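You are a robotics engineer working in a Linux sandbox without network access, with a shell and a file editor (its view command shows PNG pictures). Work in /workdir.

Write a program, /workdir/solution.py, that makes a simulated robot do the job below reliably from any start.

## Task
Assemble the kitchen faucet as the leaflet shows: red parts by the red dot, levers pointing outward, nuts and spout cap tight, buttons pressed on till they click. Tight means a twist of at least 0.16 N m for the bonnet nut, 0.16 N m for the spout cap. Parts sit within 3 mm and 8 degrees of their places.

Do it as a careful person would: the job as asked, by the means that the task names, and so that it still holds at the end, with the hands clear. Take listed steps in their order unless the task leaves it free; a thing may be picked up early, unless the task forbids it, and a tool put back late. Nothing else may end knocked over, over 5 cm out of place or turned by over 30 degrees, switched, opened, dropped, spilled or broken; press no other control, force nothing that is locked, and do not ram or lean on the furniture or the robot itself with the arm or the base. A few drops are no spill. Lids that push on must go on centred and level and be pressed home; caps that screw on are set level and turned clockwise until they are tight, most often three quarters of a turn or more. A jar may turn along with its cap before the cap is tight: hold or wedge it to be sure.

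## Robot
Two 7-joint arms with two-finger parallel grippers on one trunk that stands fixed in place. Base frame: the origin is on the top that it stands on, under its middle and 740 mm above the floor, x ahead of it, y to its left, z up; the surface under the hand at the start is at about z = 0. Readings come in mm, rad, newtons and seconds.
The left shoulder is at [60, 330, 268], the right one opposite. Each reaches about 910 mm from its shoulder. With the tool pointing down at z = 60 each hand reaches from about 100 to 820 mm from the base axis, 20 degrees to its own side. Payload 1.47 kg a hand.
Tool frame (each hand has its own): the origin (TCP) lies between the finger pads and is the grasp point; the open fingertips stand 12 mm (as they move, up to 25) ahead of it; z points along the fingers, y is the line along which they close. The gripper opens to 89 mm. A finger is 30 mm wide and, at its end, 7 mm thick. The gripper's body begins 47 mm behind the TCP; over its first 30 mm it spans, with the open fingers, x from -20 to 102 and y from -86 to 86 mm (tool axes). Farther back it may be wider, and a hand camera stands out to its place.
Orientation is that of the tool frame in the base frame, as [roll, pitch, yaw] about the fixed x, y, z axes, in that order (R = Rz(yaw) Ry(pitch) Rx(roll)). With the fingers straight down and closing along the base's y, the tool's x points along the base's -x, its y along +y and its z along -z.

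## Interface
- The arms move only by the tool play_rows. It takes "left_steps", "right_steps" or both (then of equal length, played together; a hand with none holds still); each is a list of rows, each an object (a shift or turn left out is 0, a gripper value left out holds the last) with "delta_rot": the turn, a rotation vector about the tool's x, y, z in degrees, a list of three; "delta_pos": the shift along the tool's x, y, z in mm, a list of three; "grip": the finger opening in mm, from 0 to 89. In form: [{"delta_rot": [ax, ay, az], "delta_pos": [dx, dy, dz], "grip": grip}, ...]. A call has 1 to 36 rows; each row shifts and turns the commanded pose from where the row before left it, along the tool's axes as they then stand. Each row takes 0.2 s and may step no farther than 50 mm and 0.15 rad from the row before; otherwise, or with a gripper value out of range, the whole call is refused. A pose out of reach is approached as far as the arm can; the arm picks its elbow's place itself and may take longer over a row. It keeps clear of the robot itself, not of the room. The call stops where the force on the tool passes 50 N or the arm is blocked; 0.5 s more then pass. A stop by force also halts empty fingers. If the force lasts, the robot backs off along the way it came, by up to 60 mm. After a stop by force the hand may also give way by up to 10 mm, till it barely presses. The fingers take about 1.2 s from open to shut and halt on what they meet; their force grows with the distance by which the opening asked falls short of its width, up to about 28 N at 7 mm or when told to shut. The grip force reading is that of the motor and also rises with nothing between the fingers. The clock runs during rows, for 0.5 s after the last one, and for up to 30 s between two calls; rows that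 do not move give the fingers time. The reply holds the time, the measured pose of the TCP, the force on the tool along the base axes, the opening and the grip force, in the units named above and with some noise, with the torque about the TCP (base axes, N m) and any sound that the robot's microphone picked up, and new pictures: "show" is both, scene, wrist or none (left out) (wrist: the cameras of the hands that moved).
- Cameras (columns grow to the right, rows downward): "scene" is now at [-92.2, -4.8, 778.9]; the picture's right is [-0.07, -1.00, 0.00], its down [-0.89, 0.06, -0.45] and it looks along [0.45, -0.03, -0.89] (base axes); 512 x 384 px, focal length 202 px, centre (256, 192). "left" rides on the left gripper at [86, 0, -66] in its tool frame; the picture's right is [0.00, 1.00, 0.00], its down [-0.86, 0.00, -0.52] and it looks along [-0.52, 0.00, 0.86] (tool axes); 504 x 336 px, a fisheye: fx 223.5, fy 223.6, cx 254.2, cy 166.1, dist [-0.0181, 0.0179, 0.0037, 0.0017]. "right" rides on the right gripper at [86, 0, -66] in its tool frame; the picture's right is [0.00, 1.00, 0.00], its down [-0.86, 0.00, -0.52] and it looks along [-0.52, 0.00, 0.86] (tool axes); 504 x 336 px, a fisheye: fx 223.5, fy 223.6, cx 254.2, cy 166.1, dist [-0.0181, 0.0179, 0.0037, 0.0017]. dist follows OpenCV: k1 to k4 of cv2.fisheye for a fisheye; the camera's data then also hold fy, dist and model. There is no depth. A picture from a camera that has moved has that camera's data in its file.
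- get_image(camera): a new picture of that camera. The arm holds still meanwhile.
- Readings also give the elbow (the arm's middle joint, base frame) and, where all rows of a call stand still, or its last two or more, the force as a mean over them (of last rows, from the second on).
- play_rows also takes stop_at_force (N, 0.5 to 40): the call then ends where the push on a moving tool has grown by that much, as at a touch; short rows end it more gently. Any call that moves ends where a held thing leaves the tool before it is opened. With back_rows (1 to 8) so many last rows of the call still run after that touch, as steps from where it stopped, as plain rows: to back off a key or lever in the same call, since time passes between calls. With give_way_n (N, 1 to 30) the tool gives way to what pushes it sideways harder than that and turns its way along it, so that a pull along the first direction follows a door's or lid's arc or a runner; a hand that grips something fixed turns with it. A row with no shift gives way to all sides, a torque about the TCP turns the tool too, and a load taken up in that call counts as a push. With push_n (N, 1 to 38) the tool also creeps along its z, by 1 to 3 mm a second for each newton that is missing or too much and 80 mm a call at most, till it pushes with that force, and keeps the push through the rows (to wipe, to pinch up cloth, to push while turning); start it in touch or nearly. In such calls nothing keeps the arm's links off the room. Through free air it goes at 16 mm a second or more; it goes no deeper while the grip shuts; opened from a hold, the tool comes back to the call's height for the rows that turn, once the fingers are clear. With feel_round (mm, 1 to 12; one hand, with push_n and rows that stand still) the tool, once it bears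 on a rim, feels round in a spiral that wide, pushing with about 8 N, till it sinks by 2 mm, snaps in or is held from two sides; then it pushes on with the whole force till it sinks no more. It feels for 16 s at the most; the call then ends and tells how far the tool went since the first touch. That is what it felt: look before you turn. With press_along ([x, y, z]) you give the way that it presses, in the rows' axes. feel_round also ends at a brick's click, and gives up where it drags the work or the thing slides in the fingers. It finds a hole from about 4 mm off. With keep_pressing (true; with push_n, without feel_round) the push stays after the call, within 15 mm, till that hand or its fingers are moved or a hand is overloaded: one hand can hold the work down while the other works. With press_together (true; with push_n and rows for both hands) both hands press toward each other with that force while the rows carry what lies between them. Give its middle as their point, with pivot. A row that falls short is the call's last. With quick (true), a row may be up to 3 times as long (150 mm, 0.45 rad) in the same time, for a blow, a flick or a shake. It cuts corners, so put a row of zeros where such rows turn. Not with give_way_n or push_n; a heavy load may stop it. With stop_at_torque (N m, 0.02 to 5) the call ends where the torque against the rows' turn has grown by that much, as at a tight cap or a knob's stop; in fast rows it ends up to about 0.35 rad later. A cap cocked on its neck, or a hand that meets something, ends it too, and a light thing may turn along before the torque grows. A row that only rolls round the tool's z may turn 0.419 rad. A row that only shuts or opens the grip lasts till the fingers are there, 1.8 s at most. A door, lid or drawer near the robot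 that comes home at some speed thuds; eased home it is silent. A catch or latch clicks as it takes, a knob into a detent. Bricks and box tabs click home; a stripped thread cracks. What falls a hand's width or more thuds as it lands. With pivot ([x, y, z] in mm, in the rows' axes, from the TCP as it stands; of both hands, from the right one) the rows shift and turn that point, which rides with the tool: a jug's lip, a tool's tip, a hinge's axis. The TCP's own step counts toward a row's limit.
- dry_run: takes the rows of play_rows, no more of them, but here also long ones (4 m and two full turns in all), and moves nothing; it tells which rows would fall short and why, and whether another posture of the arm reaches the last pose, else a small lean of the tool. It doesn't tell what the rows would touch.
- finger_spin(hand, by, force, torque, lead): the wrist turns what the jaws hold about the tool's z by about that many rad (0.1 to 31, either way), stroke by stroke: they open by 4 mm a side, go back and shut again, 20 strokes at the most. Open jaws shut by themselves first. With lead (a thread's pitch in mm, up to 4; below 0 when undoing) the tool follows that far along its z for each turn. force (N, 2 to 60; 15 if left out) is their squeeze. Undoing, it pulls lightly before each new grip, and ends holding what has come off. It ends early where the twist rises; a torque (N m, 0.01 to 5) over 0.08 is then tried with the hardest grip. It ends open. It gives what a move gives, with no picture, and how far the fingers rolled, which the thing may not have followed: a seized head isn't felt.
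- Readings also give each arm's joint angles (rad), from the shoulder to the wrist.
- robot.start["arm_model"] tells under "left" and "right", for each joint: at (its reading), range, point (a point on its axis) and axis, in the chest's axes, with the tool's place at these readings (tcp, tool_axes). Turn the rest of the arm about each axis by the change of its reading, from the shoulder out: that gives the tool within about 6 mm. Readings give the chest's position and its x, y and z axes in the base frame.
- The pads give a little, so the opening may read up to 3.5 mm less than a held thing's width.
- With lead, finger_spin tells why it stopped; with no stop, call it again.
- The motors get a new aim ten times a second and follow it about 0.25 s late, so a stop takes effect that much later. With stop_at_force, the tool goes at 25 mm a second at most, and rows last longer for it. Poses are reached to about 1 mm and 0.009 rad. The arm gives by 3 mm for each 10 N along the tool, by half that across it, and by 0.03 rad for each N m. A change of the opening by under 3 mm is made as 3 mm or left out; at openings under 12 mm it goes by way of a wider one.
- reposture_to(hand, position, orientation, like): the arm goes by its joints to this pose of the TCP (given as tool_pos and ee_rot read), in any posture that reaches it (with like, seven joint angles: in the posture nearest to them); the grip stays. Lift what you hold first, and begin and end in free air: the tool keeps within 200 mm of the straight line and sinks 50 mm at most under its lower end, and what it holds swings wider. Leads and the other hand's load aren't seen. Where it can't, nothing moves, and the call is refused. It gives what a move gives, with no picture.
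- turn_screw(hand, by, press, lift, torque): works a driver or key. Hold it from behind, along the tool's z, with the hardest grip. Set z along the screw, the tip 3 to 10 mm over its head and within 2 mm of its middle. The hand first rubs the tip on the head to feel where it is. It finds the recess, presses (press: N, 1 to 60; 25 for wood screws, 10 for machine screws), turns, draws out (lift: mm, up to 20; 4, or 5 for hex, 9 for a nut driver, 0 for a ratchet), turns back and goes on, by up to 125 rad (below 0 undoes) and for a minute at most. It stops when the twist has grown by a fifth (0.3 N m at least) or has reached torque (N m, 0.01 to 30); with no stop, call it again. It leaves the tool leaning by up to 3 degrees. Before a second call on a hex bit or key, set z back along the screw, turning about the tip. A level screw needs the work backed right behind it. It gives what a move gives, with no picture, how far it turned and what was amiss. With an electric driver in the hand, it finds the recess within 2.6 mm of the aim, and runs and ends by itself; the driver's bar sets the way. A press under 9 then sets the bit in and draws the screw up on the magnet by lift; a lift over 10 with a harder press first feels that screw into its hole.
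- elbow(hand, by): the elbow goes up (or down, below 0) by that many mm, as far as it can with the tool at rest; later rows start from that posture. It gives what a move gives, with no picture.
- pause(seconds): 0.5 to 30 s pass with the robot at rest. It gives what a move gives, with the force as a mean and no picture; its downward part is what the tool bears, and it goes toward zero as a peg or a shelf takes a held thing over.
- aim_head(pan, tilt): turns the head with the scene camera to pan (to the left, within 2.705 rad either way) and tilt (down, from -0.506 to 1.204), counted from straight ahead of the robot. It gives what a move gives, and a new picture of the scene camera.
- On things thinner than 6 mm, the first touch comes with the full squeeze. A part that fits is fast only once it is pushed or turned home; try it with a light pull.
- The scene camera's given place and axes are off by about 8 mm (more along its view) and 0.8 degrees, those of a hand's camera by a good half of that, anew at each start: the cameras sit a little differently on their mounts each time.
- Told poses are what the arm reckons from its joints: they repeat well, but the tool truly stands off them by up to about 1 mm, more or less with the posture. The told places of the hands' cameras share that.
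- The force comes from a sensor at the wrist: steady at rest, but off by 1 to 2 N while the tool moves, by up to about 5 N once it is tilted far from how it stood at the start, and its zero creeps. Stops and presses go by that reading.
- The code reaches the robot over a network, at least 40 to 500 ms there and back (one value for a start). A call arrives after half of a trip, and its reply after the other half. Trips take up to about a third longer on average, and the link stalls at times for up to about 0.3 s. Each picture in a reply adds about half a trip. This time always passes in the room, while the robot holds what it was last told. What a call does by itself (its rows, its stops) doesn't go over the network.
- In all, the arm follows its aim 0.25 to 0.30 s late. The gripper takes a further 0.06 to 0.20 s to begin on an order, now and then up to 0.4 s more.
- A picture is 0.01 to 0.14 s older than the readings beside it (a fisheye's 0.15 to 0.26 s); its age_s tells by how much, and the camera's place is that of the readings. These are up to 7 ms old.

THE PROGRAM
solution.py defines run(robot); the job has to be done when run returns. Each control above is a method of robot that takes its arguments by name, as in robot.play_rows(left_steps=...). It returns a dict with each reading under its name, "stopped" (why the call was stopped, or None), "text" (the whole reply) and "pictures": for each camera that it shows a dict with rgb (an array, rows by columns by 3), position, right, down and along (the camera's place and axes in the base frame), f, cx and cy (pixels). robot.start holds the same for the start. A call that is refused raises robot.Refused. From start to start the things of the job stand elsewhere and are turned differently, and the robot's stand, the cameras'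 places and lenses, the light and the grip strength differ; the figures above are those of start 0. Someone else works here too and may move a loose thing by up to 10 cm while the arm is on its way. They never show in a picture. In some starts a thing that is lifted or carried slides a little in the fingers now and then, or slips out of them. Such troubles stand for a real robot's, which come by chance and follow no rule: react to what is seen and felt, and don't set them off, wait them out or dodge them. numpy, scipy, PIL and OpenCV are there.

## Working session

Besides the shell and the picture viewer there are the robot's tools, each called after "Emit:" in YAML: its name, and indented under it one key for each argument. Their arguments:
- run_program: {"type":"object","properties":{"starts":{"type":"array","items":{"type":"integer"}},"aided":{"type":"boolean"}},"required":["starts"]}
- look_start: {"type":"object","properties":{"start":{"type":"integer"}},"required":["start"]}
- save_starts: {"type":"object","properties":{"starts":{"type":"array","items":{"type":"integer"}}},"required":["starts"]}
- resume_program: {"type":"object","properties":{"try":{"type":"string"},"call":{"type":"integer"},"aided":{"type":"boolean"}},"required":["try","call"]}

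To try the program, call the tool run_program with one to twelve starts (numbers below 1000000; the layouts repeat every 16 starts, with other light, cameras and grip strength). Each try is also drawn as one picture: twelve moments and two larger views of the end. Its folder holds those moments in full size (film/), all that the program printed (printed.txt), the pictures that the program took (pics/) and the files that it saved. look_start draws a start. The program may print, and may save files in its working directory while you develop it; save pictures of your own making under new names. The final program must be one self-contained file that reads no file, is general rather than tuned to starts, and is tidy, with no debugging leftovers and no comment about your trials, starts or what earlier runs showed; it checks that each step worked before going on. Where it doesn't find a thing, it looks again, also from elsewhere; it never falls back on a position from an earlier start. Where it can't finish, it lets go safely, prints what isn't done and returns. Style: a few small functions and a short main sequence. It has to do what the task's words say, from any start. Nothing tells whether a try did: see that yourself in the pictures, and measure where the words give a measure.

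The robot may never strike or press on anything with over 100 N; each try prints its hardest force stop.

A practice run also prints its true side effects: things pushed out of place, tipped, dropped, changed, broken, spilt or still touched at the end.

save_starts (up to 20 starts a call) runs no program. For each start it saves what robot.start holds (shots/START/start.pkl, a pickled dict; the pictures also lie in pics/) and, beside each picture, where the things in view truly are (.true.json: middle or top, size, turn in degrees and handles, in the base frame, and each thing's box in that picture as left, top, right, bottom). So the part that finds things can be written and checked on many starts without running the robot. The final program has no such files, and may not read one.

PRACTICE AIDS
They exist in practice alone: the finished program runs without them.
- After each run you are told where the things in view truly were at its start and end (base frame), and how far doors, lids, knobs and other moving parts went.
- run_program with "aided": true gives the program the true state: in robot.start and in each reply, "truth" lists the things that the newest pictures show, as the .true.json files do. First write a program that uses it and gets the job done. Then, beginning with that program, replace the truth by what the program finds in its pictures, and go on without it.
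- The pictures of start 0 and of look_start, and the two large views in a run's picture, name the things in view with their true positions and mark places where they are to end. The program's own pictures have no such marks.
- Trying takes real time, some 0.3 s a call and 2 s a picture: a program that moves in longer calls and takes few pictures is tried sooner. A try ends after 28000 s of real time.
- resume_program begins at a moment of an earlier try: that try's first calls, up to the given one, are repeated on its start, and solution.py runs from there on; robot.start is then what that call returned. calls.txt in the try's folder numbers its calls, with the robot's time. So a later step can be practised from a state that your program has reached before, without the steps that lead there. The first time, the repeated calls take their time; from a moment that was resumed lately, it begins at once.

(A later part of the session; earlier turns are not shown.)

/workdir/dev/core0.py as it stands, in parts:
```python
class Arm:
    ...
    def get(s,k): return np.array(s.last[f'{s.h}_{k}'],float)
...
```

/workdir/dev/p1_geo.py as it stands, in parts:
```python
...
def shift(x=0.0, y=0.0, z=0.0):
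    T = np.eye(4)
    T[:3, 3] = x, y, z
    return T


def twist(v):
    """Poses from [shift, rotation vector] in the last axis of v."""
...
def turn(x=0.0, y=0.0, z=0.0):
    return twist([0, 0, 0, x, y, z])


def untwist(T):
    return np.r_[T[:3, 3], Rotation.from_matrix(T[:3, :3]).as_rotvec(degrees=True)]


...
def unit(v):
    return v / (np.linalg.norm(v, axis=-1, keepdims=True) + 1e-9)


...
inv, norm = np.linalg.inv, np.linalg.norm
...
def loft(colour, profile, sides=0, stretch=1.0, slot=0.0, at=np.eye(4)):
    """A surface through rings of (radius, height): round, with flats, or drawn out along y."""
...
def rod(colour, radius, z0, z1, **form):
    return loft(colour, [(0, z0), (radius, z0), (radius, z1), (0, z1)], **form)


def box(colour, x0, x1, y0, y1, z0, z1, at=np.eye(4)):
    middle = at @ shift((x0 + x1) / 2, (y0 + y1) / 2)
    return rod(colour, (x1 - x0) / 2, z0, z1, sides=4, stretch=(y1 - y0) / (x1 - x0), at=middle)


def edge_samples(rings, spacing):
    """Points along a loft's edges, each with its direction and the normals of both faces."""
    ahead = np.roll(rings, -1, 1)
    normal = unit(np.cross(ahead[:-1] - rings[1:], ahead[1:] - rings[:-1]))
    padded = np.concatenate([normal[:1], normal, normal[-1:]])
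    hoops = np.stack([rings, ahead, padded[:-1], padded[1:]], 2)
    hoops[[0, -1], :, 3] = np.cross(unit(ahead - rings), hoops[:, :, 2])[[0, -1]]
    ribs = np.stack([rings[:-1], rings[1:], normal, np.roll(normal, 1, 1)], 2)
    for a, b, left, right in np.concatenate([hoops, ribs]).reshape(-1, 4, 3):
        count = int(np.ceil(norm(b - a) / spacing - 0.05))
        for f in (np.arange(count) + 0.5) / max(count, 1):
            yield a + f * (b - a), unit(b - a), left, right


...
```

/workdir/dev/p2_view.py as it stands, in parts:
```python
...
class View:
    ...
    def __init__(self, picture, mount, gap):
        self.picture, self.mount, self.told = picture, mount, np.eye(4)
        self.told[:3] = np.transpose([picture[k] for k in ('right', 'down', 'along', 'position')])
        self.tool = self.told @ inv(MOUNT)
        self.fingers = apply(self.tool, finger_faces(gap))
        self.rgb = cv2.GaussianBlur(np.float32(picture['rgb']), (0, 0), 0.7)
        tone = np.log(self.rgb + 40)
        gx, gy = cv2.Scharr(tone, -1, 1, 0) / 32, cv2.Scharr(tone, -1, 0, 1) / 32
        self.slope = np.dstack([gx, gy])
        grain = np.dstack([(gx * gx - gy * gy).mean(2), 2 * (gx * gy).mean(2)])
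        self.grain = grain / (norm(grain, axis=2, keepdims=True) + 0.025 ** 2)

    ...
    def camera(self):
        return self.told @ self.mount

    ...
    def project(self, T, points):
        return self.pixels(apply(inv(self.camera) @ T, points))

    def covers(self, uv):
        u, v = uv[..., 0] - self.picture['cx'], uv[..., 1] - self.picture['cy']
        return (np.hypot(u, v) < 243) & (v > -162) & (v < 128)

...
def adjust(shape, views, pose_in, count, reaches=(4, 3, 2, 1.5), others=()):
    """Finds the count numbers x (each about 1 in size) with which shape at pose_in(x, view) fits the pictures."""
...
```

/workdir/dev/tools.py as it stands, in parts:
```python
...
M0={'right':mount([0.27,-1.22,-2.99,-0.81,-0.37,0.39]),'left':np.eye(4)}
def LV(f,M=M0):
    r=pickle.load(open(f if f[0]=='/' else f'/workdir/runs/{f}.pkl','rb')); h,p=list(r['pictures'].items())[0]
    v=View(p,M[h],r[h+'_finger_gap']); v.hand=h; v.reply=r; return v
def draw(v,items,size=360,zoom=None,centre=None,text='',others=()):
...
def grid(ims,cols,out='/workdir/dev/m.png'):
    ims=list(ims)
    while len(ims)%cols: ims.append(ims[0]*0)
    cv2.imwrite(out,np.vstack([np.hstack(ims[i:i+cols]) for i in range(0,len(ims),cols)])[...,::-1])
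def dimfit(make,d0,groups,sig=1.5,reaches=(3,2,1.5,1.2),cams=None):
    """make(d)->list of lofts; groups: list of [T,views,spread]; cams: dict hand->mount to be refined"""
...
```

View /workdir/dev/m.png

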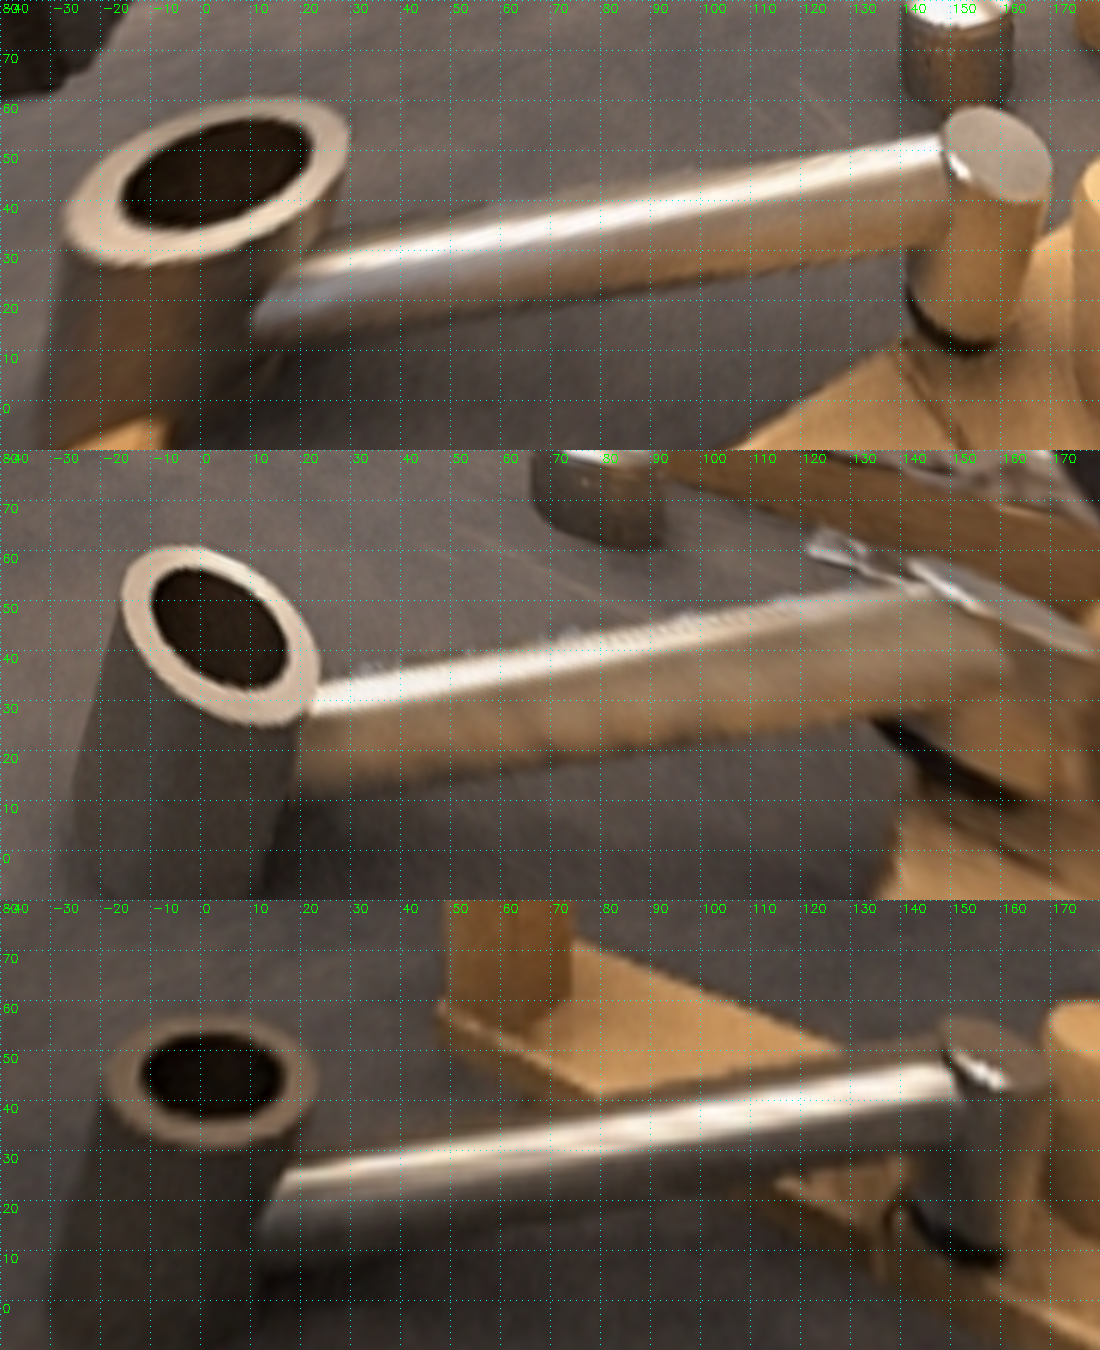

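```bash
cd /workdir/dev; python - <<'EOF'
s=open('p1_geo.py').read()
s=s.replace("""    padded = np.concatenate([normal[:1], normal, normal[-1:]])
""","""    padded = np.pad(normal, ((1, 1), (0, 0), (0, 0)))
""").replace("""    hoops[[0, -1], :, 3] = np.cross(unit(ahead - rings), hoops[:, :, 2])[[0, -1]]
""","").replace("count = int(np.ceil(norm(b - a) / spacing - 0.05))","count = int(np.ceil(norm(b - a) / spacing - 0.05)) if left @ right < 0.9999 else 0")
open('p1_geo.py','w').write(s)
s=open('tools.py').read()
s=s.replace("r[h+'_finger_gap']","r.get(h+'_finger_gap',89)")
open('tools.py','w').write(s)
EOF
time python t2.py
```

```text
['right', 'right', 'right', 'right', 'right', 'right', 'right', 'right', 'right', 'right', 'right', 'right', 'right', 'right', 'right']
{'pitch': 102.15, 'sr': 13.39, 'pz': 62.29, 'sz': 83.42, 'hx': 7.66, 'hy': 9.86, 'dr': 4.49, 'dx': -15.98, 'dy': 61.17, 'a': 55.23, 'b': 160.13, 'z0': 30.24, 'z1': 46.58, 'pr': 27.74, 'slot': 102.33, 'r': 13.22, 'ri': 7.56, 'top': 125.78}
[399.4  -49.68   0.     0.     0.    -0.01] [ 0.65 -1.46 -3.07 -0.38 -0.25  0.28]
real	0m19.668s
user	0m29.914s
sys	0m0.625s
```

View /workdir/dev/m.png

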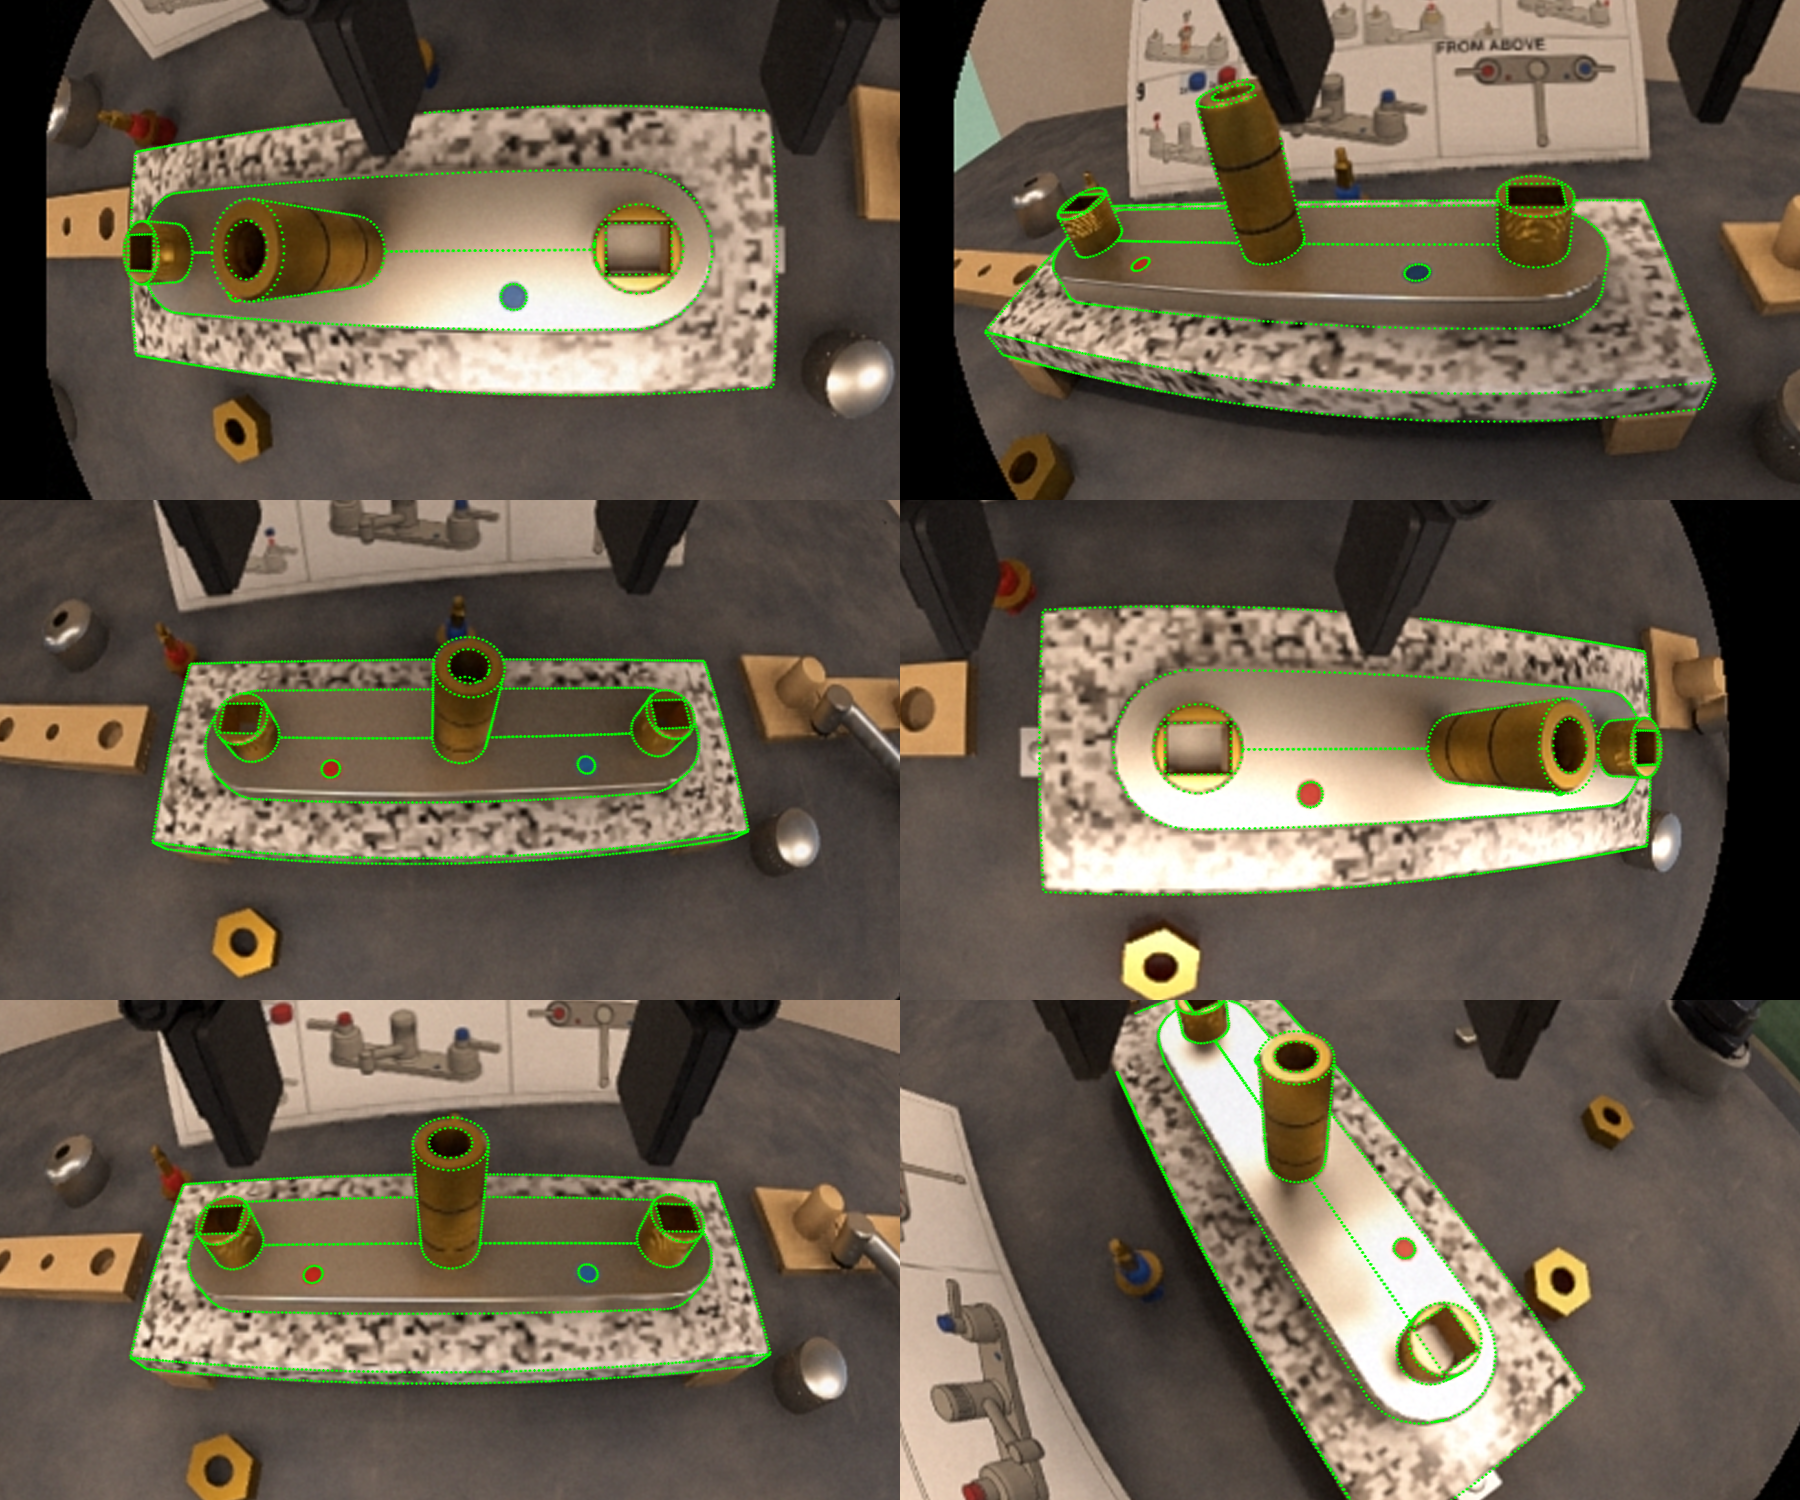

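```bash
cd /workdir/dev; python - <<'EOF'
s=open('p1_geo.py').read()
s=s.replace("""np.pad(normal, ((1, 1), (0, 0), (0, 0)))""","""np.concatenate([normal[:1], normal, normal[-1:]])""")
open('p1_geo.py','w').write(s)
s=open('p2_view.py').read()
s=s.replace("""        tone = np.log(self.rgb + 40)
        gx, gy = cv2.Scharr(tone, -1, 1, 0) / 32, cv2.Scharr(tone, -1, 0, 1) / 32
""","""        level = 32 * (cv2.GaussianBlur(self.rgb.mean(2), (0, 0), 4)[..., None] + 40)
        gx, gy = cv2.Scharr(self.rgb, -1, 1, 0) / level, cv2.Scharr(self.rgb, -1, 0, 1) / level
""")
open('p2_view.py','w').write(s)
EOF
cat > t2.py <<'EOF'
from tools import *
def body(d):
    socks=[]
    for s in (1,-1):
        at=shift(0,s*d['pitch'])
        socks+=[loft('brass',[(d['sr']+.3,d['pz']),(d['sr'],d['pz']),(d['sr'],d['sz']),(0,d['sz'])],at=at),
                loft('dark',[(d['hx'],d['sz']),(d['hx'],d['sz']+.02),(0,d['sz']+.02)],sides=4,stretch=d['hy']/d['hx'],at=at),
                rod('red',d['dr'],d['pz'],d['pz']+.1,at=shift(d['dx'],s*d['dy']))]
    return [box('stone',-d['a'],d['a'],-d['b'],d['b'],d['z0'],d['z1']),
      loft('steel',[(d['pr']+.3,d['z1']),(d['pr'],d['z1']),(d['pr'],d['pz']-1),(d['pr']-1,d['pz']),(0,d['pz'])],slot=d['slot']),
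      loft('brass',[(d['r']+.3,d['pz']),(d['r'],d['pz']),(d['r'],d['top']),(d['ri'],d['top']),(d['ri'],d['top']-20)]),*socks]
d=dict(pitch=102,sr=13.2,pz=62.5,sz=84,hx=7.8,hy=9.85,dr=4.5,dx=-16,dy=61,a=55,b=160,z0=30,z1=48,pr=28,slot=102,r=13,ri=7.75,top=126)
if __name__=='__main__':
    V=[LV('004_start0/'+n) for n in 'cold0 cold1 cold2 post0 post1 post2 hot0 hot1'.split()]+[LV(f'005_start0/calR{i}') for i in range(7)]+[LV(f'007_start0/sv_right{i}') for i in (3,4,5)]+[LV('009_start0/cc_done')]
    G=[[shift(399.4,-49.7),V,[2,2,0,0,0,1]]]
    S=dimfit(body,d,G,reaches=(3,2,1.5,1.2),cams={'right':M0['right']}); print(untwist(G[0][0]),untwist(M0['right']))
    VL=[LV(f'007_start0/sv_left{i}') for i in (3,4,5,6)]+[LV('009_start0/'+n) for n in 'hc_done hc_over n1_over n1_held hc_held'.split()]+[LV('013_start0/'+n) for n in 'b1_done s1 ring_done b2_done'.split()]
    T=G[0][0]; sc=np.array([3,3,3,.5,.5,.5])
    x=adjust(S,VL,lambda x,v:v.told@inv(twist(x[:6]*sc))@inv(v.told)@T@twist([x[6]*.5,x[7]*.5,0,0,0,0]),8,reaches=(6,5,4,3,2,1.5))
    M0['left'][:]=twist(x[:6]*sc); print(x[:6]*sc,x[6:]*.5)
    pickle.dump(M0,open('M0.pkl','wb'))
    grid([draw(v,[(S,T)],(600,400),1.6) for v in VL[:12]],3)
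EOF
time python t2.py; sed -i "s|^M0=.*|M0=pickle.load(open('/workdir/dev/M0.pkl','rb'))|" tools.py
```

```text
{'pitch': 102.05, 'sr': 13.48, 'pz': 62.3, 'sz': 83.61, 'hx': 7.86, 'hy': 9.95, 'dr': 4.68, 'dx': -16.01, 'dy': 61.17, 'a': 55.13, 'b': 160.07, 'z0': 30.21, 'z1': 46.35, 'pr': 27.67, 'slot': 102.47, 'r': 13.37, 'ri': 7.69, 'top': 125.81}
[399.46 -49.57   0.     0.     0.     0.01] [ 0.56 -1.34 -3.08 -0.35 -0.2   0.26]
[-0.06  1.67 -3.15 -0.04 -0.18  0.01] [0.5  0.41]
real	0m16.931s
user	0m26.017s
sys	0m0.866s
```

View /workdir/dev/m.png

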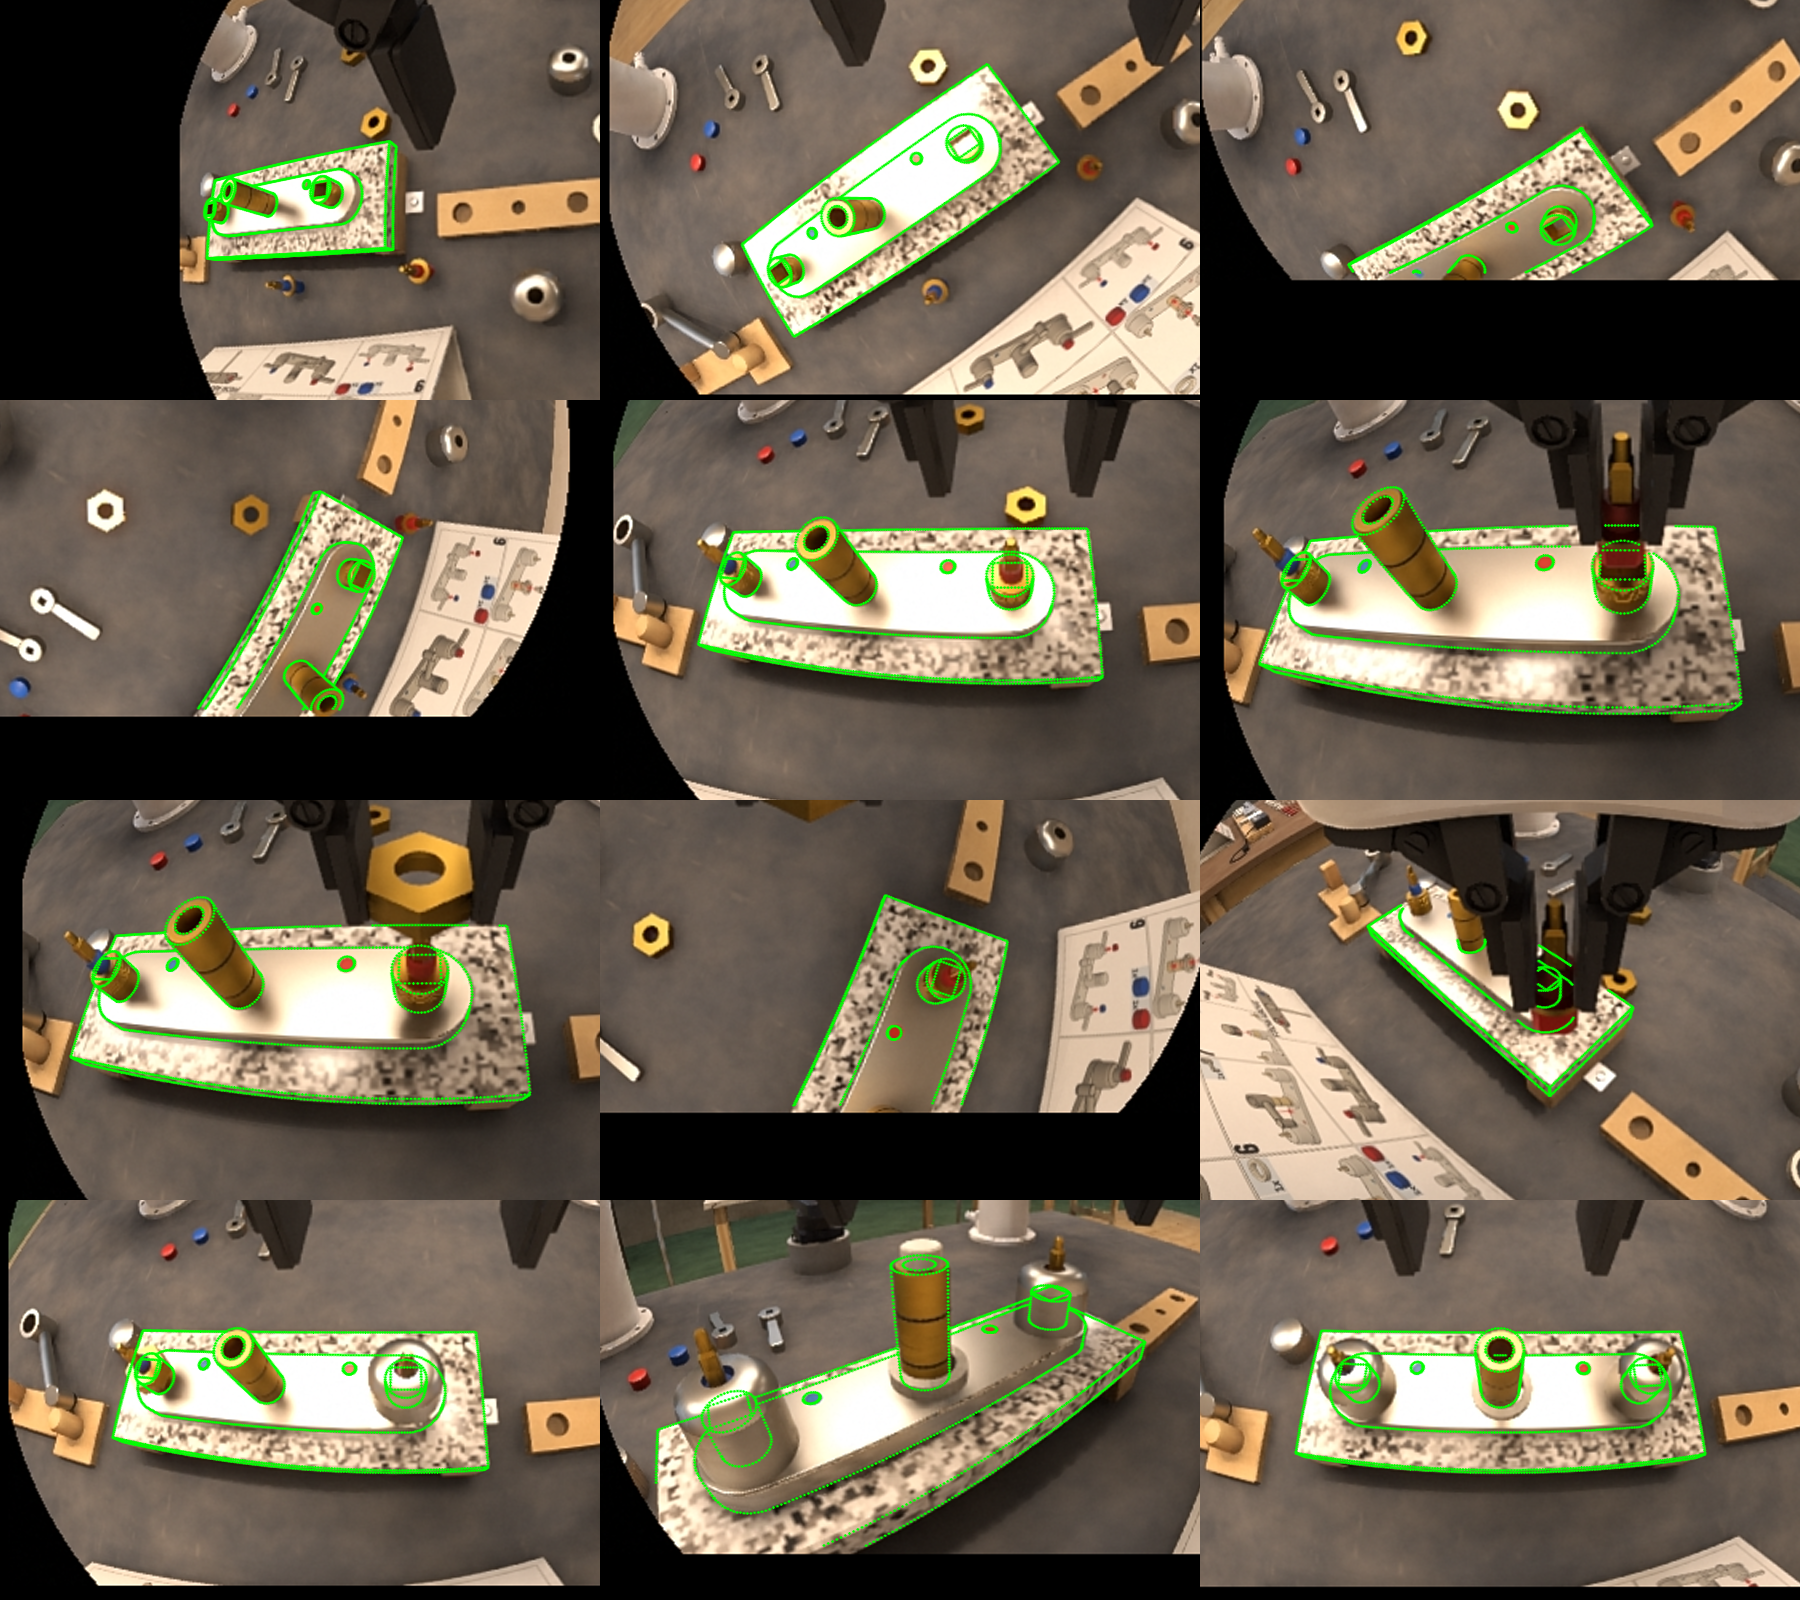

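```bash
cd /workdir/dev; cat > t3.py <<'EOF'
from tools import *
def VS(*names):
    out=[]
    for n in names:
        r,k=n.split('/'); out+=[LV(f) for f in sorted(glob.glob(f'/workdir/runs/{r}_start0/{k}.pkl'))]
    return out
def seen(V,p,dmax=260): return [v for v in V if norm(v.camera[:3,3]-p)<dmax and v.covers(v.project(np.eye(4),np.array([p])))[0]]
ALL=VS('004/[chpnldrbs][!e]*','004/lev*','004/bell*','007/near*','005/cart_hover','006/cart_side*')
XY=[1,1,0,0,0,0]; XYW=[1,1,0,0,0,2]
def cart(d):
    return [loft('red',[(0,0),(d['fx']-d['_ch'],0),(d['fx'],d['cz']),(d['fx'],d['z1'])],sides=4,stretch=d['fy']/d['fx']),
      rod('brass',d['fr'],d['z1'],d['z2']), loft('red',[(d['cr']+.3,d['z2']),(d['cr'],d['z2']),(d['cr'],d['z3']),(0,d['z3'])]),
      rod('brass',d['s'],d['z3'],d['z4'],sides=4),rod('brass',d['tr'],d['z4'],d['z5'])]
def nut(d): return [loft('brass',[(13.5,8),(13.5,0),(d['r'],0),(d['r'],d['h']),(d['ri'],d['h']),(d['ri'],d['h']-d['t'])][1:4]+[(0,d['h'])],sides=6),loft('dark',[(d['ri'],d['h']),(d['ri'],d['h']+.02),(0,d['h']+.02)])]
def bell(d): return [loft('steel',[(0,0),(d['r0'],0),(d['r1'],d['z1']),(d['r2'],33),(d['r3'],38),(15,d['h']),(d['ri'],d['h']),(d['ri'],35)])]
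def div(d): return [loft('white',[(0,0),(d['r0']-1.5,0),(d['r0'],2.5),(d['r0'],d['z']),(d['r'],d['z']),(d['r'],d['h']),(0,d['h'])])]
def ring(d): return [loft('white',[(d['ri'],1),(d['ri'],0),(d['r'],0),(d['r'],d['h']),(d['ri'],d['h']),(d['ri'],0),(d['r'],0)])]
def cap(d): return [loft('steel',[(0,0),(d['r'],0),(d['r'],d['z']),(12,d['z2']),(0,32)])]
def button(d): return [loft('red',[(0,0),(d['r'],0),(d['r'],d['z']),(6,d['z2']),(0,13)])]
def lever(d):
    lean=turn(y=90-d['a'])
    return [rod('steel',d['r'],0,d['h']),loft('dark',[(d['s'],d['h']),(d['s'],d['h']+.02),(0,d['h']+.02)],sides=4),
       rod('steel',d['t'],11,d['l'],sides=4,stretch=d['w']/d['t'],at=shift(0,0,d['z'])@lean)]
def spout(d):
    return [loft('steel',[(d['ri'],5),(d['ri'],0),(d['r'],0),(d['r'],d['h']),(d['ri'],d['h']),(d['ri'],5)]),
      loft('steel',[(d['tr'],19),(d['tr'],d['_l'])],at=shift(0,0,d['tz'])@turn(y=90-d['a'])),
      rod('steel',d['nr'],d['n0'],d['n1'],at=shift(d['nx'])),rod('dark',d['ar'],d['a0'],d['n0'],at=shift(d['nx']))]
def at(x,y,yaw=0): return shift(x,y)@turn(z=yaw)
J={
 'cart':(cart,dict(fx=7.7,fy=9.6,_ch=1.5,cz=3,z1=21,z2=24,fr=12,cr=7,z3=37,s=4,z4=52,tr=3,z5=60),[(at(489,-53,-104+90),XYW,30),(at(476,135,133+90),XYW,30)],[]),
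 'nut':(nut,dict(r=17,h=15,ri=7.8,t=3),[(at(299,65,24),XYW,8),(at(173,4,-149),XYW,8)],VS('006/nut_side*')),
 'bell':(bell,dict(r0=25.5,r1=24.3,z1=20,r2=23,r3=20,h=40,ri=8),[(at(268,302),XY,20),(at(506,253),XY,20)],VS('006/bell_side*')),
 'div':(div,dict(r0=6,z=17.5,r=9.5,h=27.5),[(at(419,362),XY,14)],VS('006/div_side*')),
 'ring':(ring,dict(ri=14.5,r=21.5,h=9),[(at(342,343),XY,5)],VS('006/ring_side*')),
 'cap':(cap,dict(r=20,z=27,z2=30.5),[(at(339,-264),XY,16)],VS('013/capside','013/spside*')),
 'button':(button,dict(r=10.5,z=10,z2=12.3),[(at(202,-262),XY,6),(at(178,-219),XY,6)],VS('013/butside','013/levside')),
 'lever':(lever,dict(r=13,h=16,s=4.5,t=3,w=6,l=66,z=8,a=0),[(at(186,-110,-4)@shift(-26.5),XYW,8),(at(145,-169,-169)@shift(-26.5),XYW,8)],VS('013/butside','013/levside')),
 'spout':(spout,dict(ri=14.3,r=20,h=40,tr=9.5,tz=14,a=23.3,_l=155,nr=11.5,n0=53,n1=86,nx=150,ar=10,a0=49),[(at(333,-455,54)@shift(-8.4,0,5.2)@turn(y=15),[2,2,2,3,2,2],30)],VS('013/spside*','013/capside')),
}
if __name__=='__main__':
  ims=[]
  for k in sys.argv[1:]:
    make,d,inst,extra=J[k]
    G=[[T,seen(ALL+extra,(T@[50*(k=='spout'),0,z,1])[:3],300 if k=='spout' else 230),s] for T,s,z in inst]
    print(k,[len(g[1]) for g in G])
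    S=dimfit(make,d,G,reaches=(4,3,2.5,2,1.5,1.2)); print([untwist(g[0]) for g in G])
    Vs=sorted([(v,g[0]) for g in G for v in g[1]],key=lambda a:norm(a[0].camera[:3,3]-a[1][:3,3]))
    ims+=[draw(v,[(S,T)],300,text=k) for v,T in (Vs*6)[:6]]
  grid(ims,6)
EOF
time python t3.py cart nut bell div ring
```

```text
cart [3, 6]
{'fx': 5.42, 'fy': 8.48, '_ch': 1.5, 'cz': -0.08, 'z1': 23.71, 'z2': 23.72, 'fr': 12.16, 'cr': 6.81, 'z3': 35.1, 's': 3.91, 'z4': 50.17, 'tr': 1.91, 'z5': 59.94}
[array([488.71, -52.5 ,   0.  ,   0.  ,   0.  , -19.65]), array([ 476.36,  135.39,    0.  ,   -0.  ,   -0.  , -137.33])]
nut [4, 3]
{'r': 17.05, 'h': 15.14, 'ri': 8.11, 't': 3.0}
[array([298.72,  65.54,   0.  ,   0.  ,   0.  ,  24.19]), array([ 172.72,    4.96,    0.  ,   -0.  ,   -0.  , -148.58])]
bell [4, 3]
{'r0': 25.67, 'r1': 24.63, 'z1': 20.27, 'r2': 23.74, 'r3': 18.04, 'h': 39.86, 'ri': 7.49}
[array([268.39, 303.15,   0.  ,   0.  ,   0.  ,   0.  ]), array([505.76, 253.18,   0.  ,   0.  ,   0.  ,   0.  ])]
div [5]
{'r0': 6.05, 'z': 18.03, 'r': 9.47, 'h': 27.02}
[array([418.45, 362.53,   0.  ,   0.  ,   0.  ,   0.  ])]
ring [6]
{'ri': 14.85, 'r': 21.74, 'h': 9.08}
[array([341.83, 343.74,   0.  ,   0.  ,   0.  ,   0.  ])]
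real	0m6.757s
user	0m9.830s
sys	0m0.636s
```

View /workdir/dev/m.png

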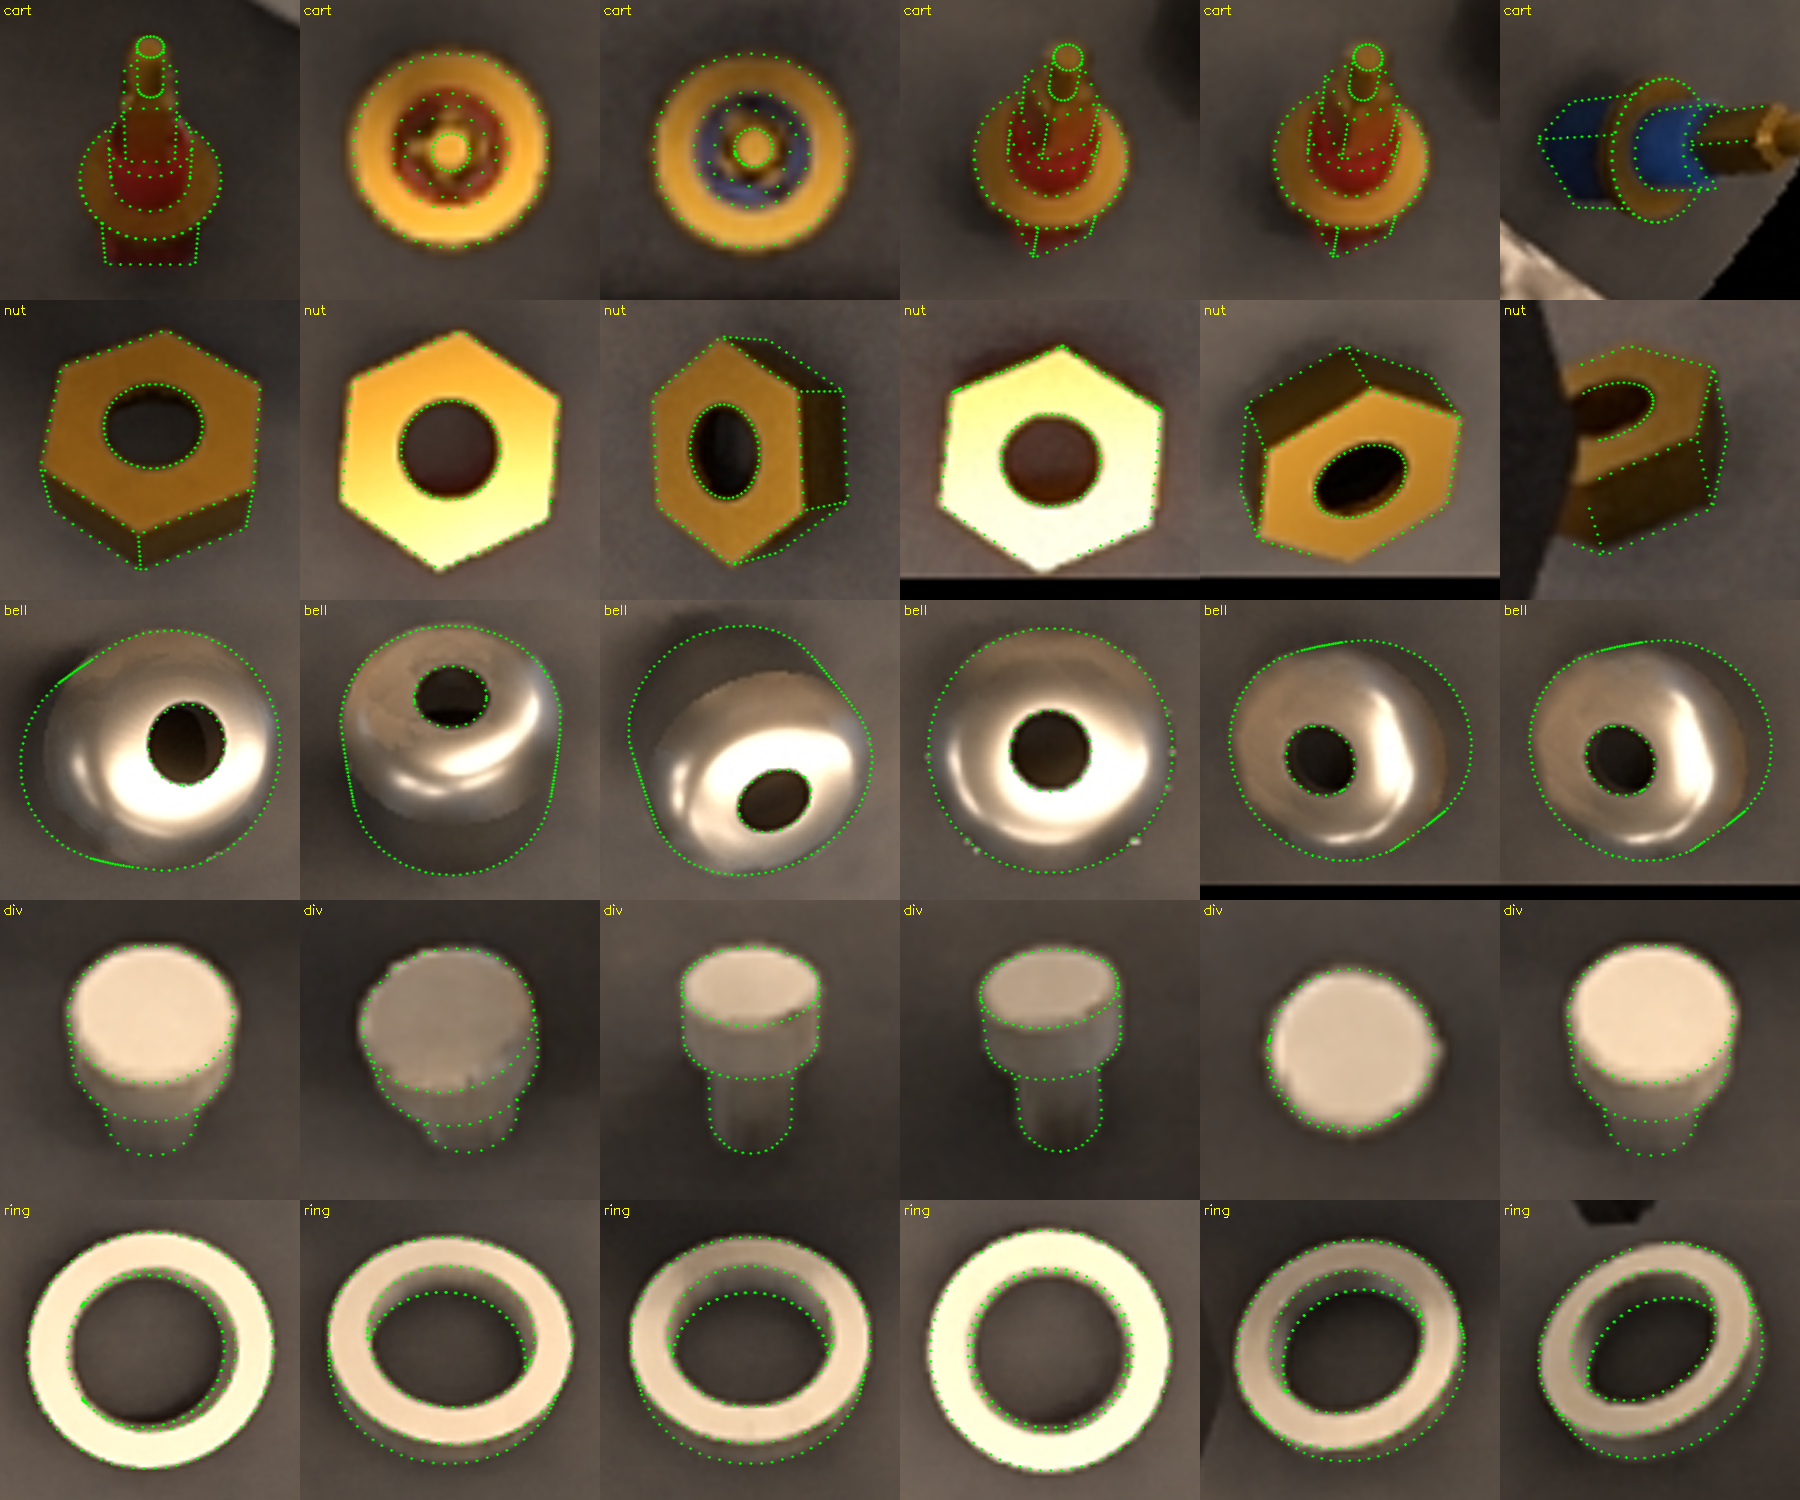

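```bash
cd /workdir/dev; python t3.py cap button lever spout; python - <<'EOF'
from t3 import *
ims=[]
for n in ['009_start0/cc_over','009_start0/hc_over','009_start0/cc_held','005_start0/cart_held','006_start0/cart_side0','006_start0/cart_side1']:
    v=LV(n)
    c=v.project(v.tool,np.array([[0,0,22.]]))[0] if 'side' not in n else v.project(np.eye(4),np.array([[489,-53,30.] if v.hand=='right' else [476,135,30.]]))[0]
    im=draw(v,[],(300,700),6,c,n); ims.append(np.uint8(255*(im/255)**0.7))
grid(ims,6,'m2.png')
EOF
```

```text
cap [7]
{'r': 19.28, 'z': 29.27, 'z2': 30.5}
[array([ 338.26, -263.21,    0.  ,    0.  ,    0.  ,    0.  ])]
button [3, 5]
{'r': 10.47, 'z': 11.35, 'z2': 13.74}
[array([ 202.05, -261.74,    0.  ,    0.  ,    0.  ,    0.  ]), array([ 178.1 , -218.05,    0.  ,    0.  ,    0.  ,    0.  ])]
lever [5, 5]
{'r': 12.59, 'h': 15.59, 's': 4.09, 't': 0.05, 'w': 5.83, 'l': 65.11, 'z': 11.54, 'a': -2.65}
[array([ 158.8 , -106.98,    0.  ,    0.  ,    0.  ,   -4.1 ]), array([ 170.66, -163.53,    0.  ,   -0.  ,   -0.  , -169.2 ])]
spout [12]
{'ri': 13.85, 'r': 20.2, 'h': 41.25, 'tr': 8.91, 'tz': 8.52, 'a': 25.22, '_l': 155.0, 'nr': 11.84, 'n0': 51.26, 'n1': 84.16, 'nx': 150.01, 'ar': 8.91, 'a0': 48.86}
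[array([ 326.24, -458.75,    5.07,   -3.3 ,   15.23,   54.04])]
```

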